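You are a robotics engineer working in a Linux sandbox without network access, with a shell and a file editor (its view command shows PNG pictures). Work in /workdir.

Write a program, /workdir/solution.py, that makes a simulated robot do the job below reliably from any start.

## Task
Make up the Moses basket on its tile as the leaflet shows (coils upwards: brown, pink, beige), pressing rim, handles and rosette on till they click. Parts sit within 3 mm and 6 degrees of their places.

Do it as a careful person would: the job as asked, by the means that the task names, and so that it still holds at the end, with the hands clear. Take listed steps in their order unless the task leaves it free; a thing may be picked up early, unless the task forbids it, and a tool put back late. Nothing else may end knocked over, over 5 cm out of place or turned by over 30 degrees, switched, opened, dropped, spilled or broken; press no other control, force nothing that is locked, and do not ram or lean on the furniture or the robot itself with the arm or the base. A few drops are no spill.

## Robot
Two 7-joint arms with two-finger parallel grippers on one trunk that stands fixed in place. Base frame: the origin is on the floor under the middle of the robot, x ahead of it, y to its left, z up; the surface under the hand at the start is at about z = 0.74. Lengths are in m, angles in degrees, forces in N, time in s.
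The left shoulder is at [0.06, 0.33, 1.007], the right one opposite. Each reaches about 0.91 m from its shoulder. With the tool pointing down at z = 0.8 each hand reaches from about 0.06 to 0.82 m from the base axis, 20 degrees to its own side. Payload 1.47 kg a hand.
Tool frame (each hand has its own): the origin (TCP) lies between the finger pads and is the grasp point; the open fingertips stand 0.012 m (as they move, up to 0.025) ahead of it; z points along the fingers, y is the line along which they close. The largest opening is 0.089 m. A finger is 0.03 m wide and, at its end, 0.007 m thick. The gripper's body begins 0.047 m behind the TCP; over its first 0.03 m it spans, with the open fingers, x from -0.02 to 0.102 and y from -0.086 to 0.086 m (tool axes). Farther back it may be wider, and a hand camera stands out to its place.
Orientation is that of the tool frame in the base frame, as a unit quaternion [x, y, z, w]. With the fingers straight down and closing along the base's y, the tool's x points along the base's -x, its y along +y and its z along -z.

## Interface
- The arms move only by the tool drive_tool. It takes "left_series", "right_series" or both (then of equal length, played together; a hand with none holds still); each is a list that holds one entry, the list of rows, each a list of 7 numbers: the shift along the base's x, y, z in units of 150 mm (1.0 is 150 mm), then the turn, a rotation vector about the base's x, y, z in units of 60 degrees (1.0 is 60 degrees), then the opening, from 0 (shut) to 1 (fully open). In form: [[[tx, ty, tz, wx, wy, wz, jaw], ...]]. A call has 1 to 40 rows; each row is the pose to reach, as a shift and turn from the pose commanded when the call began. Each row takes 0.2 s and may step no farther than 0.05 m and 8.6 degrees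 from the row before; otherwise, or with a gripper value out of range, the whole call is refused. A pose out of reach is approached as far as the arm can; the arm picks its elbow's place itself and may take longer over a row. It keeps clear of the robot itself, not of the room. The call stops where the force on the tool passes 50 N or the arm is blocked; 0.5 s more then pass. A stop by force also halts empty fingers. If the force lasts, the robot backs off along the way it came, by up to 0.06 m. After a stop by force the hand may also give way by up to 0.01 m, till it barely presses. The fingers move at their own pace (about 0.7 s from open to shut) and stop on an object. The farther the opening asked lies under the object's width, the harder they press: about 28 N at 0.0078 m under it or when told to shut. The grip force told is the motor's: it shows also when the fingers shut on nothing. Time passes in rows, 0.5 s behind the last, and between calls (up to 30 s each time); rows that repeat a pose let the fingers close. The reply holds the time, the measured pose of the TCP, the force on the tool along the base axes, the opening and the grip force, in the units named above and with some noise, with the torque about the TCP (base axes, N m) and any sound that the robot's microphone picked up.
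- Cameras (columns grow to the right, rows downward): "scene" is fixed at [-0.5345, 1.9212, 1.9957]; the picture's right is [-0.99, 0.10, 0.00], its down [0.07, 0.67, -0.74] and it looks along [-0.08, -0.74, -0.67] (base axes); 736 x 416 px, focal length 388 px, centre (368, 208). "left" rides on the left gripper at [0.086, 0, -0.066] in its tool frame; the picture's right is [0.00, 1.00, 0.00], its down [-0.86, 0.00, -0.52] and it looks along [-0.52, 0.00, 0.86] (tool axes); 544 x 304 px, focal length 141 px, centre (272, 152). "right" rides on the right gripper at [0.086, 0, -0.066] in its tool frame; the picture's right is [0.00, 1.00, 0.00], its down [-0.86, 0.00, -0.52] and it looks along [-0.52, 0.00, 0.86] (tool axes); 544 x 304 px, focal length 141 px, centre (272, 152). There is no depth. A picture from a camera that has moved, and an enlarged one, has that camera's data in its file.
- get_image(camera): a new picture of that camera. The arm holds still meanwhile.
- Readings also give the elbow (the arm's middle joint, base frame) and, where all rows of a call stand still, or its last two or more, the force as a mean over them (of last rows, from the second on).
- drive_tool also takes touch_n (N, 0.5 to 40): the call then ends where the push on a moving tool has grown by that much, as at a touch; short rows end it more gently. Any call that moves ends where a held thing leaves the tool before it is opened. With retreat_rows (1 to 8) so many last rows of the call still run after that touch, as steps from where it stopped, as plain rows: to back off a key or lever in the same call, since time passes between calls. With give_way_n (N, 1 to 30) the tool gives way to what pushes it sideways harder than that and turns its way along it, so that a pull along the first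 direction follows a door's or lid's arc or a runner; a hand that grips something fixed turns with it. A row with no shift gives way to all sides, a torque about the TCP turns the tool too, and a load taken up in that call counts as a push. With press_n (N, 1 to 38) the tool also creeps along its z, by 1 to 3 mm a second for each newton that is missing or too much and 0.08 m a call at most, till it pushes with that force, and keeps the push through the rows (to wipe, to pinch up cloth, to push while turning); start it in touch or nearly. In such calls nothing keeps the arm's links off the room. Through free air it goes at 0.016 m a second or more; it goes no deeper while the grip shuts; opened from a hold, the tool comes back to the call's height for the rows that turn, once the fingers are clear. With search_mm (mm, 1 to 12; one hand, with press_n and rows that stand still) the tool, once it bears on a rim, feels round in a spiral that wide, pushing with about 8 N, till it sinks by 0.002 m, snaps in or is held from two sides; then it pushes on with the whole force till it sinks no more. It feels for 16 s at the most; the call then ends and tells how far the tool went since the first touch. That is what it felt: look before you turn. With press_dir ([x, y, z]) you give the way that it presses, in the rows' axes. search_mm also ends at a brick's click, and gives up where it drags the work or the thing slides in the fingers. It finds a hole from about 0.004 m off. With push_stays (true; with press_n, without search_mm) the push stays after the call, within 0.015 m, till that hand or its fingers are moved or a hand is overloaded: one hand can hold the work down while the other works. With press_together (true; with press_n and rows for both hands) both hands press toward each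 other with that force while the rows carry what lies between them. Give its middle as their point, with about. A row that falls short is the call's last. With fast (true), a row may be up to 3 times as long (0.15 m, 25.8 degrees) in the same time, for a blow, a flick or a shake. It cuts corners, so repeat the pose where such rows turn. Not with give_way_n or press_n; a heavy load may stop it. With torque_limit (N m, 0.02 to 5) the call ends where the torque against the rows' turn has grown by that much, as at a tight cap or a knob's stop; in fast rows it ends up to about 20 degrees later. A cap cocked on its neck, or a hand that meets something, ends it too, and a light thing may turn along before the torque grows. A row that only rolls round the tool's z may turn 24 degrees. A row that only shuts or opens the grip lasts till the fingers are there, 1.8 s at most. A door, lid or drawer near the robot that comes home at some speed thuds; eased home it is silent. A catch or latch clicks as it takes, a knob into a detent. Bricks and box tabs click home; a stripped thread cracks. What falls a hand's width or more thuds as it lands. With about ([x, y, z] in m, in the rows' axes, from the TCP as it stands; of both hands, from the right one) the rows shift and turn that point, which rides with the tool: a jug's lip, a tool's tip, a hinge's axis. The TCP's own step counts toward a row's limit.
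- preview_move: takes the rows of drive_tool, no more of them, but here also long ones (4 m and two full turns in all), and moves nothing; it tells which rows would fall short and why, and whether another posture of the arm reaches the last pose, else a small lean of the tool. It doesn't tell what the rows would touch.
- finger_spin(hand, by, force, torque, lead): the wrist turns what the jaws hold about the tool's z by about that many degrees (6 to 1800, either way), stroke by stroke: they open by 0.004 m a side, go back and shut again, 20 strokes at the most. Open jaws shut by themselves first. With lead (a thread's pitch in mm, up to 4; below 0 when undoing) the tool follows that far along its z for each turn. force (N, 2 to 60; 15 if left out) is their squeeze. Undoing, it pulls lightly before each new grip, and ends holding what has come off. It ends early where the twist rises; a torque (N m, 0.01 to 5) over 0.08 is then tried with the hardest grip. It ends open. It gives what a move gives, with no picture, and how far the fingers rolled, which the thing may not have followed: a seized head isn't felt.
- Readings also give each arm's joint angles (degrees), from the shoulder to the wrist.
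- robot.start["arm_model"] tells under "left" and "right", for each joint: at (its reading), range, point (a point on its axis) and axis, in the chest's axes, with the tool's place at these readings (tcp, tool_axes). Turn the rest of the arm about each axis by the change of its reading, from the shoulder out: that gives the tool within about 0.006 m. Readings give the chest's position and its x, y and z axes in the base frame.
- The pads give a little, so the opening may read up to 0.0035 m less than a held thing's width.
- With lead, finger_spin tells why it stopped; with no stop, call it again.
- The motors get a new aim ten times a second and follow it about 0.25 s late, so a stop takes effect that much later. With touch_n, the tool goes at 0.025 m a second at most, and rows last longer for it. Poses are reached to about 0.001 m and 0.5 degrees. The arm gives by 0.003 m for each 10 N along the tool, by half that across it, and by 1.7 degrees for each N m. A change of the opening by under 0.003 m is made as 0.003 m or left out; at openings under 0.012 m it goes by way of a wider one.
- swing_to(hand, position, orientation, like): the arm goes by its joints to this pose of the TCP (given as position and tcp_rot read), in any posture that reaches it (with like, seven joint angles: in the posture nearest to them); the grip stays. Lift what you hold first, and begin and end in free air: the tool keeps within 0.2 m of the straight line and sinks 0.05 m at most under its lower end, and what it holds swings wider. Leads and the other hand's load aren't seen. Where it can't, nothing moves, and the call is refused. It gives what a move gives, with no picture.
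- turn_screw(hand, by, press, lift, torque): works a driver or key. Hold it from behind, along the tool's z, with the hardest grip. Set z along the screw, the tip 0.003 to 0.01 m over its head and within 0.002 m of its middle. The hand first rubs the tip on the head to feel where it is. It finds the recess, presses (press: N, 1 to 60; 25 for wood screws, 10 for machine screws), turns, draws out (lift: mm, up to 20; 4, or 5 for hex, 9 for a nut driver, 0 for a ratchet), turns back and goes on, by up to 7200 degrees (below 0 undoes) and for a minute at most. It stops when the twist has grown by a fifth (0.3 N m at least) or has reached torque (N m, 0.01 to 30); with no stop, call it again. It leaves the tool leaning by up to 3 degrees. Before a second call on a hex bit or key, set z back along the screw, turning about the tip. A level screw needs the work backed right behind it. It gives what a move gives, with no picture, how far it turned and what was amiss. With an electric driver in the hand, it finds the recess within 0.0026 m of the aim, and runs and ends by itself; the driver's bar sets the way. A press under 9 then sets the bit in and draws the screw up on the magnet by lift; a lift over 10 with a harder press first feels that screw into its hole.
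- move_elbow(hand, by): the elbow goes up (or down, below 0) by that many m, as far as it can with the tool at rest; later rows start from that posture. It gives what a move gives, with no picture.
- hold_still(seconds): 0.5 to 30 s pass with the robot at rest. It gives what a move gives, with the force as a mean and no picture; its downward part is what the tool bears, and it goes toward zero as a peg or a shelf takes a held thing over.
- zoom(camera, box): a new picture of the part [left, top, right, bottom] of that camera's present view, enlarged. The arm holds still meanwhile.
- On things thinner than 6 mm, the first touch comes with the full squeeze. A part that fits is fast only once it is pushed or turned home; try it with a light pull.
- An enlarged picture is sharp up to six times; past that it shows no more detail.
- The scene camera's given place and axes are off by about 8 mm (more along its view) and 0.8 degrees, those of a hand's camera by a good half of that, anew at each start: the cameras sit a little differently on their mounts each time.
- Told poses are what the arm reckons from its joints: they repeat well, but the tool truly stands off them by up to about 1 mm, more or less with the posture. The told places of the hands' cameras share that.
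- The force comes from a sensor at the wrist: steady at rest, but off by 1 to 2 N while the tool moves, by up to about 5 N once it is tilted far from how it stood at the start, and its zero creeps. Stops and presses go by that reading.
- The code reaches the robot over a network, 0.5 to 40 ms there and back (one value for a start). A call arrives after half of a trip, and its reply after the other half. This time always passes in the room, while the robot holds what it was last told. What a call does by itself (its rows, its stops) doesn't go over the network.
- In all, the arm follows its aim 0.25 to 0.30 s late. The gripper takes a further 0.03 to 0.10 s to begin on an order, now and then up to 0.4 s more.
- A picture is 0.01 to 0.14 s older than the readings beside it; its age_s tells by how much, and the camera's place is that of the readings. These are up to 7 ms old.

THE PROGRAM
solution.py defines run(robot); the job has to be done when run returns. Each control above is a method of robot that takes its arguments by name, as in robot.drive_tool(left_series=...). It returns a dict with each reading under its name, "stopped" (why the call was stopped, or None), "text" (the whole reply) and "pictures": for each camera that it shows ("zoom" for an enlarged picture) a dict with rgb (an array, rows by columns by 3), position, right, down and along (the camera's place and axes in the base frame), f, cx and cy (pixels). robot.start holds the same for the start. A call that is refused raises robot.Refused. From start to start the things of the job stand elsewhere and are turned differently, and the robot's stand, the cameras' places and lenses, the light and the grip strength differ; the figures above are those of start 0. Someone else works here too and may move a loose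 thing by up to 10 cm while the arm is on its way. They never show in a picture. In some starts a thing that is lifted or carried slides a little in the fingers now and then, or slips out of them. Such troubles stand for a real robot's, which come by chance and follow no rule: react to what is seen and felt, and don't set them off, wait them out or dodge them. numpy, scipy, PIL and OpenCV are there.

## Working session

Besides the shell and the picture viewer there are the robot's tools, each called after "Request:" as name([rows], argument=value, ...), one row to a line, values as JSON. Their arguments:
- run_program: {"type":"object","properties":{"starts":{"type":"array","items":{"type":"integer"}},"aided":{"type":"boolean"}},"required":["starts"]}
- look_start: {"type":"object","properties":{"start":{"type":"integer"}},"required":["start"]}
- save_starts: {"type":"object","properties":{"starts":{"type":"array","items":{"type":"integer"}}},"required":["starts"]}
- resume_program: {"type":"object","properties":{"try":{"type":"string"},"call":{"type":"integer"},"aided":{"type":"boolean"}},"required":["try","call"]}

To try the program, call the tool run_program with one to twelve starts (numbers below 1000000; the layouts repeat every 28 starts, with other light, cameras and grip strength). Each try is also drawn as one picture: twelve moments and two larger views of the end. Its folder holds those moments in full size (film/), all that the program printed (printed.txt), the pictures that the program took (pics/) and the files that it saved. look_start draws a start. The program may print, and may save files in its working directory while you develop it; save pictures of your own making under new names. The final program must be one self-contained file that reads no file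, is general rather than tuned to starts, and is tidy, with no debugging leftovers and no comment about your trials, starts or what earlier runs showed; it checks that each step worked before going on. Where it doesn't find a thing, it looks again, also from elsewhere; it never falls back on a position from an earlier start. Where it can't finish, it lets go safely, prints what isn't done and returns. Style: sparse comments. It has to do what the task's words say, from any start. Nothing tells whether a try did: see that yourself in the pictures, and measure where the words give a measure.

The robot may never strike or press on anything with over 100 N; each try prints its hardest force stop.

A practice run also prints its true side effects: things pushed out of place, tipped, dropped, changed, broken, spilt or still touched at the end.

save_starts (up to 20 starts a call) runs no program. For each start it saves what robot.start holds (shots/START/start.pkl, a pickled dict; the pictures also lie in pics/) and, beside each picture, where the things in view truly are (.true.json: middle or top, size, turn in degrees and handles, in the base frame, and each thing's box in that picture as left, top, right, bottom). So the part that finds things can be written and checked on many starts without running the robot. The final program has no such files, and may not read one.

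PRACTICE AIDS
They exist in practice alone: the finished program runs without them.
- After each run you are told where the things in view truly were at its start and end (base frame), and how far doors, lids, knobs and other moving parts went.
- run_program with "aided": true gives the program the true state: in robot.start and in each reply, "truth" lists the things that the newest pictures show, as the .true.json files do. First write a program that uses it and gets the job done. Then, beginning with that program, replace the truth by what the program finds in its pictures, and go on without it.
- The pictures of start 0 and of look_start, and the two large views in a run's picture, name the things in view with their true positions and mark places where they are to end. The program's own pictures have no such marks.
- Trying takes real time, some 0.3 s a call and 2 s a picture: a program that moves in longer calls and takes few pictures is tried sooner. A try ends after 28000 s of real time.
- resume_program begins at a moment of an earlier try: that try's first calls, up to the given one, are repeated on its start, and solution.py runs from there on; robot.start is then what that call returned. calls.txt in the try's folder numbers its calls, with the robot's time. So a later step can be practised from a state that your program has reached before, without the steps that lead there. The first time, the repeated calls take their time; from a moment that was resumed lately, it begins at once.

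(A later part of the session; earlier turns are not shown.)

```bash
cd /workdir && wc -l src/*.py && ls runs | tail -20
```

```text
    81 src/a_head.py
    28 src/b2_gripper.py
    62 src/b_kin.py
   124 src/c_shapes.py
   195 src/d_vision.py
   401 src/e_parts.py
   156 src/f_hand.py
    92 src/g_grips.py
   217 src/h_plan.py
   781 src/i_job.py
  2137 total
029_start2
029_start25
029_start3
029_start4
029_start6
029_start8
029_start9
030_start1
031_start0
031_start11
031_start12
031_start14
031_start15
031_start16
031_start17
031_start18
031_start2
031_start4
031_start5
031_start9
```

```bash
cd /workdir && cat src/i_job.py
```

```text
# ---------------------------------------------------------------- getting about and looking

HOLDING = 0.7
SIDES = [(270, 12, 0.2, -6), (180, -15, 0.22, -12), (90, 12, 0.2, -6), (180, 15, 0.2, -4), (20, 5, 0.2, -6)]
CLOSE_SIDES = [(270, 0, 0.15, 0), (180, -25, 0.16, -6), (90, 0, 0.15, 0), (180, 10, 0.15, 0)]
ABOVE = [(180, -31, 0.17, 0)]
TILE_SIDES = [(270, 0, 0.17, 0), (270, -10, 0.15, -20), (180, -25, 0.16, -6),
              (180, 0, 0.17, 0), (90, -15, 0.28, -16), (90, 0, 0.17, 0)]


def lose(part, why):
    part.lost, part.placed = True, False
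    return Trouble(f'the {part.name} {why}')


class Looker(Scene):
    def __init__(self, robot):
        super().__init__([Hand(robot, 'right'), Hand(robot, 'left')])
        self.rounds = 0

    def go(self, hand, target):
        for _ in range(2):
            path = self.route(hand, target)
            if path:
                done = hand.drive(path)
            else:
                hand.rise(0.95)
                done = hand.swing(hand.raised(target, 0.95)) and hand.line(target)
            self.check_hold(hand)
            if done:
                return
        raise Trouble(f'the {hand.side} arm did not get where it should')

    def park(self, hand):
        if gap(hand.aim, hand.home)[0] > 0.01:
            hand.rise(0.97)
            if not hand.swing(hand.home):
                self.go(hand, hand.home)

    def use(self, hand):
        for other in self.hands:
            if other is not hand:
                self.park(other)

    def check_hold(self, hand):
        if hand.load and hand.squeeze < HOLDING / 2:
            (part, held), hand.load = hand.load, None
            part.pose = hand.pose @ held
            raise lose(part, 'slipped out')

    def overview(self):
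        """Pictures of the whole bench, each time from other places."""
        aside = 0.03 * np.array([np.sin(2.4 * self.rounds), np.sin(1.3 * self.rounds)])
        self.rounds += 1
        pictures, rows = [], [0.38, 0.56, 0.73]
        for hand, columns in zip(self.hands[::-1], ((0.31,), (-0.41, -0.06))):
            self.use(hand)
            hand.rise(0.97)
            hand.asked = WIDEST
            hand.line(hand.aim)
            for y in columns:
                for x in rows:
                    point = np.r_[np.add((x, y), aside), 0.75]
                    if hand.swing(camera_view(point, 180, -15, 0.33, -16)):
                        hand.rest()
                        pictures.append((hand, hand.look(point, 0.31)))
                rows.reverse()
        return pictures

    def around(self, point, span, sides, hand=None):
        """Pictures of a point from several sides, each given as for camera_view."""
        hand = hand or min(self.hands, key=lambda h: np.linalg.norm(point - h.chain.shoulder))
        self.use(hand)
        hand.rise(0.87)
        hand.asked, pictures, things = WIDEST, [], self.things()
        for yaw, pitch, distance, aside in sides:
            views = (camera_view(point, yaw + more, pitch + lean, distance, aside)
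                     for lean in (0, 15, -15, -30, -45) for more in (0, 30, -30, 60, -60))
            view = next((T for T in views if self.fits(T, WIDEST, WIDEST, things, 0.015, 0.015) and hand.reaches(T)), None)
            if view is not None:
                self.go(hand, view)
                pictures.append(hand.look(point, span))
        return pictures

    def find_tile(self, pictures, board):
        """Of the white patches on the board, the one that has the tile's edges."""
        slab_, found = Part('tile', TILE, 'white', (0, 0, 0)), [(0.15, None)]
        for picture in pictures:
            for score, pose in spot(slab_, picture, Bench(board), 1):
                quality = fit(TILE, pose, [picture], (5, 5, 5, 0.01, 0.01, 5), (8, 5, 3, 2), only=('marble',))[1]
                found.append((score * quality, slab_.nearest(pose, board)))
        return max(found, key=lambda r: r[0])[1]

    def begin(self):
        """Finds the bench and the parts, and how the cameras sit on their mounts."""
        for _ in range(3):
            views = self.overview()
            pictures = [picture for _, picture in views]
            board = find_board(pictures, 0.75)
            tile = None if board is None else self.find_tile(pictures, board)
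            if tile is not None:
                self.bench = Bench(board, tile)
                if all(self.true_up(hand) for hand in self.hands):
                    break
        else:
            raise Trouble('the tile was not found')
        for hand, picture in views:
            picture.camera = shift(*hand.bias) @ picture.told @ hand.fix
        board = find_board(pictures, self.bench.tile[2, 3] + TILE.low[2])
        board = self.bench.board if board is None else board
        board = fit(BOARD, board, pictures, (5, 5, 0.01, 0.01, 0.01, 1), (8, 5, 3, 2), only=('green',))[0]
        self.bench = Bench(board, self.bench.tile)
        self.survey(pictures)

    def true_up(self, hand):
        """Calibrates a hand's camera on the tile, and feels how high the tile is."""
        first = hand is self.hands[0]
        pictures = self.around(self.bench.tile[:3, 3], 0.19, TILE_SIDES, hand)
        if len(pictures) < 3:
            return False
        hand.fix, tile, quality = calibrate(pictures, self.bench.tile, (5 if first else 0.5) * MM)
        places = [tile @ shift(x, -0.03) @ down(180) for x in (0, -0.03, -0.055)]
        place = next((T for T in places if hand.reaches(lifted(T, 0.024), lifted(T, 0.08))), None)
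        if quality > 0.6 and place is not None:
            hand.fix, tile, quality = calibrate(pictures, at_height(tile, self.feel(hand, place)), 0.1 * MM)
        if first:
            self.bench.tile = tile
        elif quality > 0.6:
            more = np.clip(self.bench.tile[:3, 3] - tile[:3, 3], -3 * MM, 3 * MM)
            hand.bias, hand.aim = hand.bias + more, shift(*more) @ hand.aim
            hand.rest()
        return quality > 0.6

    def feel(self, hand, place):
        """The height of a surface, by a touch with the fingertips."""
        hand.asked = 0.02
        above = lifted(place, fingertip(hand.asked) + 0.006)
        self.go(hand, lifted(above, 0.05))
        hand.line(above)
        if hand.line(lifted(above, -0.012), 0.5 * MM, touch_n=3, settle=0):
            raise Trouble('the tile was not felt')
        hand.rest()
        z = hand.pose[2, 3] - fingertip(hand.opening)
        hand.line(lifted(above, 0.06))
        return z

    def survey(self, pictures=None, but=None):
        """Finds the parts that are still loose."""
        pictures = pictures or [picture for _, picture in self.overview()]
        known = [part for part in self.parts if part.placed or part is but]
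        loose = [part for part in self.parts if part not in known]
        taken = [footprint(part.shape, part.pose) for part in known]
        for part, pose in zip(loose, sort_out(loose, pictures, self.bench, taken)):
            part.pose, part.lost = pose, pose is None

    def trace(self, part, pose, pictures, slack, reaches):
        """Fits a loose part's outline. A white one off the board shows faintly, and what shows counts double."""
        others = self.bodies(part)
        found = [fit(part.shape, pose, pictures, slack, reaches, others)]
        if part.colour == 'white' and (self.bench.height(apply(pose, part.shape.points)) != self.bench.board[2, 3]).any():
            pose, quality = fit(part.shape, pose, [tinted(p, part, self.bench) for p in pictures], slack, reaches, others)
            found.append((pose, min(2 * quality, 0.6 + 0.2 * quality)))
        return max(found, key=lambda r: r[1])

    def refine(self, part, pose, pictures):
        """Fits a loose part's outline, lying flat if that suits; gives the quality and the pose."""
        reaches = (4, 2.5, 1.5, 1, 0.8)
        best, quality = self.trace(part, pose, pictures, (3, 3, 1.5, 4, 4, 8), reaches)
        flat = self.bench.settle(part, best)
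        if flat is not None:
            flat, other = self.trace(part, flat, pictures, (3, 3, 0.1, 0.2, 0.2, 8), reaches[1:])
            if other > quality - 0.12:
                best, quality = part.nearest(flat, best), max(quality, other)
        if part.shape is RIM:
            best = rim_way(best, pictures)
        return quality, best

    def spots(self, part, picture):
        """Where a picture shows something like a part lying flat, apart from the other parts."""
        others = [footprint(*body) for body in self.bodies(part)]
        return [pose for score, pose in spot(part, picture, self.bench, 4)
                if score > 0.35 and not any(overlap(footprint(part.shape, pose), area) for area in others)]

    def sight(self, hand, part):
        """Looks for a part about where it was last seen."""
        span = 2 * part.shape.radius + 0.06

        def tries():
            picture = hand.look(part.middle(), span)
            yield picture, [part.pose] + self.spots(part, picture)[:2]
            for pose in self.spots(part, hand.look(part.middle(), 0.3)):
                yield hand.look(part.middle(pose), span), [pose]

        for picture, poses in tries():
            quality, pose = max((self.refine(part, T, [picture]) for T in poses), key=lambda r: r[0])
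            if quality > 0.6:
                part.pose = part.nearest(pose, part.pose)
                return picture
        raise lose(part, 'is not where it was')

    def locate(self, part, pictures, near):
        """The pose that several pictures give a part that may have fallen anyhow near a point, or None."""
        poses = guesses(part, pictures, self.bench, self.bodies(part), near)
        poses += [pose for picture in pictures[:3] for pose in self.spots(part, picture)[:2]]
        found = [(None, 0.55)]
        if np.linalg.norm(near - self.bench.tile[:3, 3]) < 0.12:
            pose, quality = self.on_seat(part, pictures)
            found.append((pose, quality + (0.2 if part.name == 'pillow' else 0.1)))
            poses += [self.seat(part) @ shift(z=0.012) @ turn('y', lean) for lean in (20, -20)]
        for pose in poses:
            pose, quality = self.trace(part, pose, pictures, (4, 4, 4, 10, 10, 10), (4, 2.5, 1.5, 1))
            found.append((pose, quality - 0.04 * max(self.bench.sunk(part, pose) / MM - 2, 0)
                          - 0.04 * (35 < part.askew(pose) < 145)))
        pose = max(found, key=lambda r: r[1])[0]
        return rim_way(pose, pictures) if part.shape is RIM and pose is not None else pose

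    def hunt(self, part, near):
        """Looks for a part from several sides round a point, and for a small one again from close by."""
        near = np.r_[near[:2], min(near[2], self.bench.tile[2, 3] + 0.015)]
        pictures = self.around(near, 0.26, SIDES)
        if len(pictures) < 2:
            return False
        if np.linalg.norm(near - self.bench.tile[:3, 3]) < 0.06:
            self.check_tile(pictures)
        pose = self.locate(part, pictures, near)
        if pose is not None and part.shape.radius < 0.02:
            pictures = self.around(part.middle(pose), 0.09, CLOSE_SIDES)
            pose = self.locate(part, pictures, part.middle(pose)) if len(pictures) > 1 else pose
        if pose is None:
            return False
        part.pose, part.lost = part.nearest(pose, self.seat(part)), False
        part.placed = self.seated(part, pose)
        part.clicked &= part.placed
        if part.placed and not part.bedding:
            part.pose = self.seat(part)
        return True

    def on_seat(self, part, pictures):
        """Pose and quality of a part's outline, if it is taken to lie level at the height of its seat."""
        return fit(part.shape, self.seat(part), pictures, (2, 2, 0.02, 0.05, 0.05, 3), others=self.bodies(part),
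                   only=('bead',) if part.shape is HOOD else None)

    def seated(self, part, pose):
        """Whether a pose is that of the part's seat; bedding need only lie flat near it."""
        off = self.off_seat(part, pose)
        distance, angle = gap(off, np.eye(4))
        if part.bedding:
            return distance < 9 * MM and angle < 30 and tilt_of(off) < 6 and off[2, 3] < 3 * MM
        return distance < 3 * MM and angle < 6

    def find(self, part):
        """Looks for a lost part where it was, then all over the bench, then at the basket."""
        if part.pose is not None and self.hunt(part, part.middle()):
            return
        self.survey()
        if not (part.pose is not None and self.hunt(part, part.middle())
                or self.hunt(part, self.bench.tile[:3, 3])):
            raise lose(part, 'was not found')

    def carry_along(self, motion):
        self.bench.tile = motion @ self.bench.tile
        for part in self.parts:
            if part.placed:
                part.pose = motion @ part.pose

    def follow(self, hand):
        """Measures anew, with this hand's camera, what the next part goes on; tells whether it is there."""
        built = self.built()
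        others = [(hand.load[0].shape, hand.pose @ hand.load[1])] if hand.load else []
        if len(built) >= 5:
            (shape, pose), others = joined(built[:5]), others + built[5:]
        else:
            (shape, pose), others = built[-1] if built else (TILE, self.bench.tile), others + built[:-1]
        picture = hand.look(apply(pose, shape.middle), 0.14 if built else 0.22)
        seen, quality = fit(shape, pose, [picture], (2, 2, 0.01, 0.01, 0.01, 2), others=others,
                            only=None if built else ('marble',))
        if quality > 0.45:
            self.carry_along(seen @ inv(pose))
        return quality > 0.45

    def check_tile(self, pictures):
        """Measures the tile anew, with the basket on it; tells whether it is there."""
        tile, quality = fit(TILE, self.bench.tile, pictures, (5, 5, 0.01, 0.01, 0.01, 5), (8, 4, 2, 1, 0.8),
                            self.built(), ('marble',))
        if quality > 0.6 and gap(tile, self.bench.tile)[0] + 0.001 * gap(tile, self.bench.tile)[1] > 2 * MM:
            self.carry_along(tile @ inv(self.bench.tile))
        return quality > 0.6

    def find_basket(self):
        """Looks for the tile where it was, else all over the bench, and sees whether the lining is still on it."""
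        close = self.around(self.bench.tile[:3, 3], 0.2, SIDES[:3])
        if not self.check_tile(close):
            tile = self.find_tile([picture for _, picture in self.overview()], self.bench.board)
            if tile is not None:
                self.carry_along(at_height(tile, self.bench.tile[2, 3]) @ inv(self.bench.tile))
            close = self.around(self.bench.tile[:3, 3], 0.2, SIDES[:3])
            if not self.check_tile(close):
                raise Trouble('the tile was not found')
        if len(self.built()) == 1 and self.on_seat(self.parts[0], close)[1] < 0.4:
            lose(self.parts[0], 'has come off')


# ---------------------------------------------------------------- the job
< truncated lines 304-479 >
... # ---- moving a part with shut fingers

    def fingers_down(self, hand, tool, depth=0.0, force=2.0):
        """Brings the shut fingers down to a pose and on by some depth; tells whether they met nothing."""
        self.use(hand)
        hand.asked = 0.0
        self.go(hand, lifted(tool, 0.03))
        return hand.line(hand.creep(lifted(tool, 0.005), 0.006) @ lifted(tool, -depth), MM, touch_n=force)

    def push(self, part):
        """Pushes a part to where it has more room."""
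        self.failed, way = [], self.plan_push(part)
        if way:
            hand, tool, motion = way
            self.fingers_down(hand, tool)
            if hand.pose[2, 3] < tool[2, 3] + 2.5 * MM:
                hand.line(motion @ lifted(hand.aim, 0.5 * MM), 0.003, touch_n=6)
                part.pose = motion @ part.pose
            hand.line(lifted(hand.aim, 0.05), 0.01)

    def wedged(self, part):
        """Whether a ring or the mattress has stuck on its way down the lining."""
        off, lowest = self.off_seat(part), apply(part.pose, part.shape.points)[:, 2].min() - self.bench.tile[2, 3]
        return (part in self.parts[1:6] and np.linalg.norm(off[:2, 3]) < 0.005 and gap(off, np.eye(4))[1] < 40
                and off[2, 3] > 0 and lowest < (LINING_TOP - 1.5) * MM)

    def tamp(self, part):
        """Pushes down the high end of a part that has stuck."""
        seat, top, off = self.seat(part), part.shape.high[2], self.off_seat(part)
        places = [(0.02, 0), (0.02, 180)] if part.bedding else [(0.06, 0), (0.06, 180), (0.038, 90), (0.038, -90)]
        rise, out, yaw = max((apply(off @ turn('z', yaw), (out, 0, 0))[2], out, yaw) for out, yaw in places)
        point = apply(seat @ turn('z', yaw), (out, 0, top + rise))
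        starts = [fingers_at(point, yaw_of(seat) + yaw + about) for about in (180, 0)]
        way = self.stroke(starts, shift(z=-rise), self.things(part), 0.3 * MM)
        if way:
            self.fingers_down(*way, rise, 6.0 + 6 * self.touched.count(part))
            way[0].line(lifted(way[1], 0.04), 0.01)
            self.inspect(way[0], part)

    def coax(self, part):
        """Draws the quilt or the pillow onto its seat with the fingertips pressed lightly on it."""
        seat, middle = self.seat(part), part.middle()
        motion = level(*part.middle(seat)[:2], 0, 1.4 * wrap(yaw_of(seat) - yaw_of(part.pose), 180)) @ shift(*-middle[:2])
        points = apply(part.pose, [(x * MM, y * MM, part.shape.high[2]) for x, y in COAXING])
        starts = [fingers_at(point, yaw_of(seat) + about) for point in points for about in (180, 0)]
        way = self.stroke(starts, motion, self.things(part), 0.0)
        if way:
            hand, tool = way
            if not self.fingers_down(hand, tool, 0.003):
                hand.line(lifted(hand.aim, -MM), settle=0)
                hand.drive(between(hand.aim, motion @ hand.aim, 0.002))
            hand.line(lifted(hand.aim, 0.004), 0.002, settle=0)
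            hand.line(lifted(hand.aim, 0.045), 0.01)
            self.inspect(hand, part)

    # ---- passing a handle from hand to hand

    def meeting(self, giver, taker):
        """Where one hand can hold out a handle, and the handle's pose there."""
        part, held = giver.load
        grip, things = fitting_grips(part)[0], self.things()
        for rise, x, y, yaw in itertools.product((0.06, 0.09, 0.13), (0.40, 0.44, 0.36), (0, 0.08, -0.08),
                                                 (0, 20, -20)):
            give = shift(x, y, self.bench.table + rise) @ down(yaw - 90 * giver.outward, 35)
            for pose in part.alike(give @ held):
                take = pose @ grip.tool
                if (giver.reaches(give) and taker.reaches(take, take @ shift(z=-0.08))
                        and self.fits(give, 0.028, 0.04, things, 0.01, 0.01)
                        and self.fits(take, 0.0, 0.02, things, 0.01, 0.01)):
                    return give, pose
        raise Trouble('there is no room to pass a handle over')

    def hand_over(self, giver):
        """Passes a handle, taken flat by its beads, to the other hand, which takes it by its arch."""
        taker = next(hand for hand in self.hands if hand is not giver)
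        part = giver.load[0]
        grip = fitting_grips(part)[0]
        give, pose = self.meeting(giver, taker)
        self.go(giver, give)
        taker.asked = 0.06
        self.go(taker, lifted(pose @ grip.tool @ shift(z=-0.08), 0.1))
        taker.line(pose @ grip.tool @ shift(z=-0.04))
        try:
            giver.rest()
            self.gauge(giver)
            pose = part.nearest(giver.pose @ giver.load[1], pose)
            picture = taker.look(part.middle(pose), 0.05)
            seen, quality = fit(HANDLE, pose, [picture], (1, 1, 1, 1, 1, 1), only=('brown',))
            part.pose = seen if quality > 0.7 else pose
            taker.asked, tool = grip.wide, part.pose @ grip.tool
            taker.line(tool @ shift(z=-0.022))
            taker.line(tool, 0.002, touch_n=3)
            self.close(taker, part, grip)
        except Trouble:
            taker.line(taker.aim @ shift(z=-0.04))
            self.park(taker)
            raise
        self.let_go(giver, 0.012)
        giver.line(giver.aim @ shift(z=-0.05), 0.02)
        self.park(giver)
        return taker

    # ---- fitting a part

    def fitting_pose(self, hand):
        """The tool's pose with the held part on its seat."""
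        part, held = hand.load
        seat = self.seat(part)
        return min((T @ inv(held) for T in part.alike(seat)), key=lambda T: gap(T, seat @ down(180))[1])

    def fit_on(self, hand):
        """Lowers the held part by sight. Where it meets a pin's tip, that tells its height and it tries close by."""
        part = hand.load[0]
        over = part.entry + (0.016 if part.bedding else 0.01 if part.pins else 0.007)
        self.go(hand, lifted(self.fitting_pose(hand), over + 0.007))
        hand.snapped, stops, slack = False, [], (0.7, 0.5, 1.0, 0.7, 4, 1.5)
        for x, y, yaw in SEARCH:
            hand.line(lifted(self.fitting_pose(hand), over), 0.005)
            picture = self.gauge(hand, slack)
            if not self.follow(hand) and not self.sure:
                self.shaken = True
                raise Trouble('the basket has moved')
            self.sight_pins(hand, picture)
            self.check_slide(hand)
            seat = self.seat(part)
            if self.lower(hand, seat @ level(x * MM, y * MM, 0, yaw) @ inv(seat) @ self.fitting_pose(hand)):
                return self.release(hand)
            stops.append(hand.pose[2, 3])
            error = (at_height(hand.pose, max(stops[-3:])) @ hand.load[1] - seat)[2, 3] - part.entry
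            if error > -0.5 * MM or len(stops) > 2:
                hand.load, slack = (part, shift(z=error) @ hand.load[1]), (2, 0.5, 0.05, 0.7, 4, 1.5)
            hand.line(lifted(hand.aim, 0.005), 0.002, settle=0)
        raise Trouble(f'the {part.name} does not go on')

    def sight_pins(self, hand, picture):
        """Measures the rim's pins that the held part goes on."""
        (part, held), rim = hand.load, self.parts[4]
        if part.pins:
            others = [body for body in self.built() if body[0] is not RIM] + [(part.shape, picture.tool @ held)]
            seen, quality = fit(part.pins, rim.pose, [picture], (1.5, 1.5, 0.01, 0.01, 0.01, 1), (2, 1.2, 0.8, 0.8), others)
            if quality > 0.7:
                self.carry_along(seen @ inv(rim.pose))

    def check_slide(self, hand):
        """A part that has slid in the fingers is taken anew, unless a touch can tell how far."""
        part, held = hand.load
        distance, angle = gap(held @ hand.grip.tool, np.eye(4))
        slid = part.bedding and gap(held, hand.first_hold)[0] > 1.5 * MM
        if (slid or angle > 15 or distance > 0.009) and self.retaken.count(part) < 2:
            self.retaken.append(part)
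            raise Trouble(f'the {part.name} has slid in the fingers')

    def lower(self, hand, target):
        """Lowers the held part till it touches; tells whether it has gone on. A coil that tips is left to slide."""
        part = hand.load[0]
        start, end = lifted(target, part.entry + 0.002), lifted(target, part.entry - 0.0055 if part.coil else -0.002)
        if part.bedding:
            end = at_height(target, self.bench.tile[2, 3] + (PIN_TOP + 1.5) * MM + fingertip(hand.opening))
            start = at_height(start, max(start[2, 3], end[2, 3] + MM))
        arrived = hand.line(hand.creep(start) @ end, MM, touch_n=2.0)
        self.check_hold(hand)
        if arrived and not part.bedding:
            self.gauge(hand, (0.5, 0.5, 4, 0.7, 4, 1.5))
        if arrived and part.coil and tilt_of(hand.pose @ hand.load[1]) < 1.5:
            hand.line(lifted(hand.aim, target[2, 3] - end[2, 3]), MM, touch_n=2.0)
        short = (hand.pose @ hand.load[1])[2, 3] - self.seat(part)[2, 3]
        self.note('short', round(short / MM, 1), 'of', round(part.entry / MM, 1), 'off',
                  (inv(self.seat(part)) @ hand.pose @ hand.load[1])[:2, 3] / MM)
        return short < part.entry - (0.004 if part.bedding else 0.0012 if part.coil else 0.0025) or arrived and part.bedding

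    def release(self, hand):
        part = hand.load[0]
        if part.shape is HANDLE:
            hand.press()
        self.let_go(hand)
        part.clicked, self.sure = hand.snapped, False
        part.pose = self.seat(part)
        hand.line(lifted(hand.aim, 0.045), 0.008)
        self.inspect(hand, part)

    def press_home(self, part):
        """Presses on a part till it clicks: on the rim's four middle pins, on the rosette, or holding a handle."""
        grip = {RIM: Grip(0, 13.2, 45), ROSETTE: Grip(0, 11.5, 0), HANDLE: fitting_grips(part)[0]}[part.shape]
        hand = min(self.fitters(part), key=lambda h: gap(h.aim, part.pose)[0])
        if gap(hand.aim, part.pose)[0] > 0.1:
            self.use(hand)
            self.go(hand, lifted(self.seat(part) @ grip.tool, 0.05))
            self.inspect(hand, part)
        tool = min((T @ grip.tool for T in part.alike(part.pose)), key=lambda T: gap(T, self.seat(part) @ grip.tool)[1])
        hand.asked, hand.snapped = grip.wide if part.shape is HANDLE else grip.width, False
        hand.line(lifted(tool, 0.025))
        if part.shape is HANDLE:
            hand.line(hand.creep(lifted(tool, 0.02), 0.004) @ tool, 0.002, touch_n=3)
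            hand.jaws(0.0)
            hand.press()
            hand.jaws(grip.wide)
        elif not hand.line(hand.creep(lifted(tool, 0.005), 0.004) @ lifted(tool, -0.003), 0.0007, touch_n=3):
            hand.press()
        part.clicked = hand.snapped
        hand.line(lifted(hand.aim, 0.04), 0.008)
        self.inspect(hand, part)

    def inspect(self, hand, part):
        """Checks that a part lies on its seat."""
        hand.jaws(WIDEST)
        part.placed = False
        if len(self.built()) >= 5:
            self.follow(hand)
        seat, span = self.seat(part), 2 * part.shape.radius + 0.025
        pictures = [hand.look(part.middle(seat), span)]
        if part.bedding:
            pictures += self.around(part.middle(seat), span, ABOVE, hand)
        pose, quality = self.on_seat(part, pictures)
        free, better = fit(part.shape, pose, pictures, (3, 3, 5, 8, 8, 4), (5, 3, 2, 1.2, 0.8), self.bodies(part))
        self.note('seated', part.name, self.off_seat(part, pose)[:3, 3] / MM, np.degrees(rotvec(self.off_seat(part, pose))), quality, better)
        enough = 0.35 if part.bedding else 0.5 if part.shape in (HOOD, HANDLE, ROSETTE) else 0.6
        good = quality > enough and self.seated(part, pose) and (better < quality + 0.2 or self.seated(part, free))
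        part.pose, part.placed = pose if good and part.bedding else seat, True
        if not (good or part.clicked):
            raise lose(part, 'is not on its seat')

    def astray(self, part, share=0.55):
        """Whether the quilt or the pillow lies off its seat by over some share of what the leaflet allows."""
        if part not in self.parts[6:8] or not part.placed:
            return False
        distance, angle = gap(self.off_seat(part), np.eye(4))
        return distance > share * 3 * MM or angle > share * 6

    def audit(self):
        """Looks whether all that stands on the rim is still there."""
        pictures = self.around(self.parts[4].middle(), 0.13, CLOSE_SIDES[:3])
        for part in self.parts[8:]:
            pose, quality = self.on_seat(part, pictures)
            self.note('audit', part.name, self.off_seat(part, pose)[:3, 3] / MM, quality)
            if quality < 0.4 or not self.seated(part, pose):
                lose(part, 'has come off')

    def note(self, *words):
        pass

    def empty_hands(self):
        for hand in self.hands:
            if hand.load:
                self.lay_down(hand)

    def step(self):
        """Does the next thing that the leaflet's first unfinished part needs."""
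        self.empty_hands()
        if self.shaken:
            self.find_basket()
            self.shaken, self.sure = False, True
        part = self.unfinished()[0]
        if part.lost:
            self.find(part)
        if self.astray(part) and self.touched.count(part) < 3:
            self.touched.append(part)
            self.coax(part)
        elif part.placed:
            if part.click and not part.clicked:
                self.press_home(part)
        elif self.wedged(part) and self.touched.count(part) < 4:
            self.touched.append(part)
            self.tamp(part)
        else:
            hand, ready = self.take(part)
            if ready:
                self.fit_on(self.hand_over(hand) if hand.grip is PASSING_GRIP else hand)

    def unfinished(self):
        return [part for part in self.parts if not part.placed or part.click and not part.clicked
                or self.astray(part) and self.touched.count(part) < 3]

    def work(self):
        tries, why = {part: 0 for part in self.parts}, 'it would not go'
        while self.unfinished():
            part = self.unfinished()[0]
            tries[part] += 1
            if tries[part] > 14:
                raise Trouble(why)
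            try:
                self.step()
                if not self.unfinished():
                    self.audit()
            except Trouble as trouble:
                why = trouble
                self.note('TROUBLE', trouble)


def run(robot):
    job = Job(robot)
    try:
        job.begin()
        job.work()
        for part in job.parts:
            if job.astray(part, 1.0):
                print(f'Not done: the {part.name} lies off its place')
    except Trouble as trouble:
        print('Not done:', ', '.join(part.name for part in job.unfinished()), '-', trouble)
    for step in [job.empty_hands] + [lambda hand=hand: job.park(hand) for hand in job.hands]:
        try:
            step()
        except Trouble as trouble:
            print('While clearing away,', trouble)
```

```bash
cd /workdir && sed -n 300,482p src/i_job.py
```

```text
            lose(self.parts[0], 'has come off')


# ---------------------------------------------------------------- the job

SEARCH = [(0, 0, 0)] + sorted(itertools.product((0, -0.7, 0.7, -1.4, 1.4), (0, 0.7, -0.7), (0, 1.5, -1.5)),
                              key=lambda offset: np.linalg.norm(np.divide(offset, (0.7, 0.5, 1.0))))[:21]
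COAXING = [(0, 0), (3, 0), (6, 0), (3, 2), (3, -2), (9, 0), (-3, 0)]


class Job(Looker):
    def __init__(self, robot):
        super().__init__(robot)
        self.shaken, self.sure = False, False
        self.retaken, self.touched = [], []

    # ---- taking a part

    def approach(self, part):
        """Brings a hand over a part; gives the hand, the grip, whether it leads to the seat, and a picture."""
        for again in range(4):
            way = self.plan(part)
            if way is None:
                self.push(part)
                raise lose(part, 'lay where it could not be gripped')
            hand, part.pose, grip, ready = way
            planned = part.pose @ grip.tool
            self.use(hand)
            hand.asked = WIDEST
            self.go(hand, self.view_above(hand, planned))
            picture = self.sight(hand, part)
            tool = part.pose @ grip.tool
            distance, angle = gap(tool, planned)
            if (distance < 0.0015 and angle < 2) or (
                    (ready or again) and distance < 0.03 and angle < 25
                    and self.can_grip(hand, tool, grip, self.things(part), 1.5 * MM, -0.5 * MM)):
                return hand, grip, ready, picture
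        raise lose(part, 'keeps moving')

    def take(self, part):
        """Grips and lifts a part; gives the hand and whether the part can be fitted in that grip."""
        hand, grip, ready, picture = self.approach(part)
        view, tool, hand.asked = hand.aim, part.pose @ grip.tool, grip.wide
        back = fingertip(grip.width) - apply(inv(grip.tool), part.shape.points)[:, 2].min() + 0.012
        back = min(back, 0.05)
        hand.line(tool @ shift(z=-back), 0.03)
        pictures = [picture, hand.look(part.middle(), 2 * part.shape.radius + 0.02)]
        quality, pose = self.refine(part, part.pose, pictures[1:])
        if quality < 0.45 or gap(pose, part.pose)[0] > 0.006 or gap(pose, part.pose)[1] > 20:
            hand.line(view)
            raise lose(part, 'has moved')
        part.pose = part.nearest(self.refine(part, pose, pictures)[1], part.pose)
        tool = part.pose @ grip.tool
        hand.line(tool @ shift(z=0.006 - back), settle=0)
        try:
            self.reach_down(hand, part, grip)
            self.close(hand, part, grip)
        except Trouble:
            self.failed.append(tool)
            hand.line(hand.aim @ shift(z=-back), 0.01)
            self.survey(but=part)
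            raise
        self.gauge(hand, (2, 0.5, 0.2, 1.5, 2, 3))
        hand.first_hold = hand.load[1]
        self.lift(hand)
        return hand, ready

    def lift(self, hand):
        """Lifts what has just been gripped; if it sticks, it is let go again."""
        part, start = hand.load[0], hand.aim
        if not hand.line(lifted(start, 0.015), 0.005, touch_n=5, settle=0) and hand.squeeze > HOLDING / 2:
            self.note('STUCK', hand.force)
            hand.line(start, 0.003)
            self.let_go(hand)
            hand.line(lifted(start, 0.05), 0.01)
            raise lose(part, 'is stuck')
        hand.line(lifted(start, 0.03), 0.01)
        self.check_hold(hand)

    def reach_down(self, hand, part, grip):
        """Brings the open fingers round a part. Near the bench they feel for it, which gives the part's height."""
        tool = part.pose @ grip.tool
        room, left = self.clearance(tool, grip.wide), self.clearance(tool, grip.width)
        if left > 0.005:
            hand.line(tool, 0.003, touch_n=5)
            error = hand.pose[2, 3] - tool[2, 3]
        else:
            hand.line(lifted(tool, 0.003 - room), 0.003, touch_n=4, settle=0)
            hand.line(lifted(tool, -0.003 - room), 0.6 * MM, touch_n=2)
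            error = hand.pose[2, 3] - tool[2, 3] + room
        self.note('reach', round(error / MM, 1), 'left', round(left / MM, 1))
        if error > 0.0025 or np.linalg.norm((hand.pose - tool)[:2, 3]) > 0.004:
            raise Trouble(f'the fingers met something by the {part.name}')
        if left <= 0.005:
            error = max(error, -0.0015)
            part.pose = lifted(part.pose, error)
            hand.line(lifted(tool, error - min(left, 1.2 * MM if part.shape is HANDLE else 0)), 0.002)

    def close(self, hand, part, grip):
        """Shuts the fingers lightly, since the lining and the rim give."""
        firm = 0.004 if part.shape in (HOOD, ROSETTE) else 0.002
        for under in (-0.0015, firm, firm + 0.0035):
            hand.jaws(grip.width - under)
            if hand.squeeze > HOLDING and under > 0:
                break
        if hand.squeeze < HOLDING or hand.opening > grip.width + 0.005 or hand.opening < MM:
            hand.jaws(grip.wide)
            raise Trouble(f'the fingers did not shut on the {part.name}')
        held = inv(hand.pose) @ part.pose
        held[1, 3] = inv(grip.tool)[1, 3]
        hand.load, hand.grip, hand.first_hold = (part, held), grip, held

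    def gauge(self, hand, slack=(0.7, 0.5, 1.0, 0.7, 4, 1.5)):
        """Measures how the held part sits in the fingers, where it may have slid."""
        self.check_hold(hand)
        part, held = hand.load
        shape, others = part.shape, self.bodies()
        if shape in (LINING, RIM) and hand.grip.width > 0.04:
            shape = shape.squashed(min(1.0, hand.opening / hand.grip.width))
        picture = hand.look(part.middle(hand.pose @ held), 2 * shape.radius + 0.025)
        tool, pads = picture.tool, picture.tool @ shift(z=fingertip(hand.opening) - 0.004)
        pose, quality = fit(shape, tool @ held, [picture], slack, others=others, axes=pads)
        wider = 3, 0.5, 4 * min(slack[2], 1), 1.5, 10, 4
        slid, better = fit(shape, pose, [picture], wider, (7, 4, 2.5, 1.5, 1, 0.8), others, axes=pads)
        if better > max(quality + 0.08, 0.65):
            pose, quality = slid, better
        if shape in (HOOD, HANDLE):
            sideways = 2, 0.5, 0.01, 0.01, 0.01, 3 if shape is HOOD else 1
            beads, good = fit(shape, pose, [picture], sideways, (2, 1.2, 0.8), others, ('bead',), pads)
            pose = beads if good > 0.6 else pose
        if quality > 0.3:
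            hand.load = part, inv(tool) @ pose
        return picture

    def let_go(self, hand, spare=0.008):
        part, held = hand.load
        part.pose, hand.load, self.failed = hand.pose @ held, None, []
        hand.jaws(hand.opening + spare)

    def lay_down(self, hand):
        """Lays the held part where it can be taken better."""
        self.use(hand)
        self.gauge(hand)
        (part, held), things = hand.load, self.things()
        pose = self.better_place(hand, part, held, hand.grip, things)
        if pose is None:
            pose = self.better_place(hand, part, held, hand.grip, things, anywhere=True)
        if pose is None:
            return self.put_back(hand)
        tool = pose @ inv(held)
        self.go(hand, lifted(tool, 0.014))
        hand.line(lifted(tool, -0.001), 0.001, touch_n=2)
        self.check_hold(hand)
        self.let_go(hand)
        part.pose = pose
        hand.line(hand.aim @ shift(z=-0.015), 0.005, settle=0)
        hand.line(lifted(hand.aim, 0.045), 0.02)

    def put_back(self, hand):
        """Sets the held part down on a free spot, as nearly the right way up as the wrist allows."""
        (part, held), things = hand.load, self.things()
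        tools = sorted((down(yaw, righting(part, held)[1]) for yaw in range(0, 360, 30)), key=lambda T: gap(T, hand.aim)[1])

        def places():
            for xy, T in itertools.product(self.free_spots(part, hand.pose[:2, 3], things)[:100], tools + [hand.aim]):
                T = shift(*xy - part.middle(T @ held)[:2]) @ T
                T = lifted(T, max(self.bench.sunk(part, T @ held), MM - self.clearance(T, hand.opening)))
                if hand.reaches(T, lifted(T, 0.06)) and self.fits(T, hand.opening, hand.opening + 0.008, things):
                    yield T

        tool = next(places(), None)
        if tool is not None:
            self.go(hand, lifted(tool, 0.014))
        hand.line(at_height(hand.aim, self.bench.table), 0.002, touch_n=2)
        self.let_go(hand)
        hand.line(hand.aim @ shift(z=-0.015), 0.005, settle=0)
        hand.line(lifted(hand.aim, 0.045), 0.02)
        part.lost = True

    # ---- moving a part with shut fingers

    def fingers_down(self, hand, tool, depth=0.0, force=2.0):
        """Brings the shut fingers down to a pose and on by some depth; tells whether they met nothing."""
```

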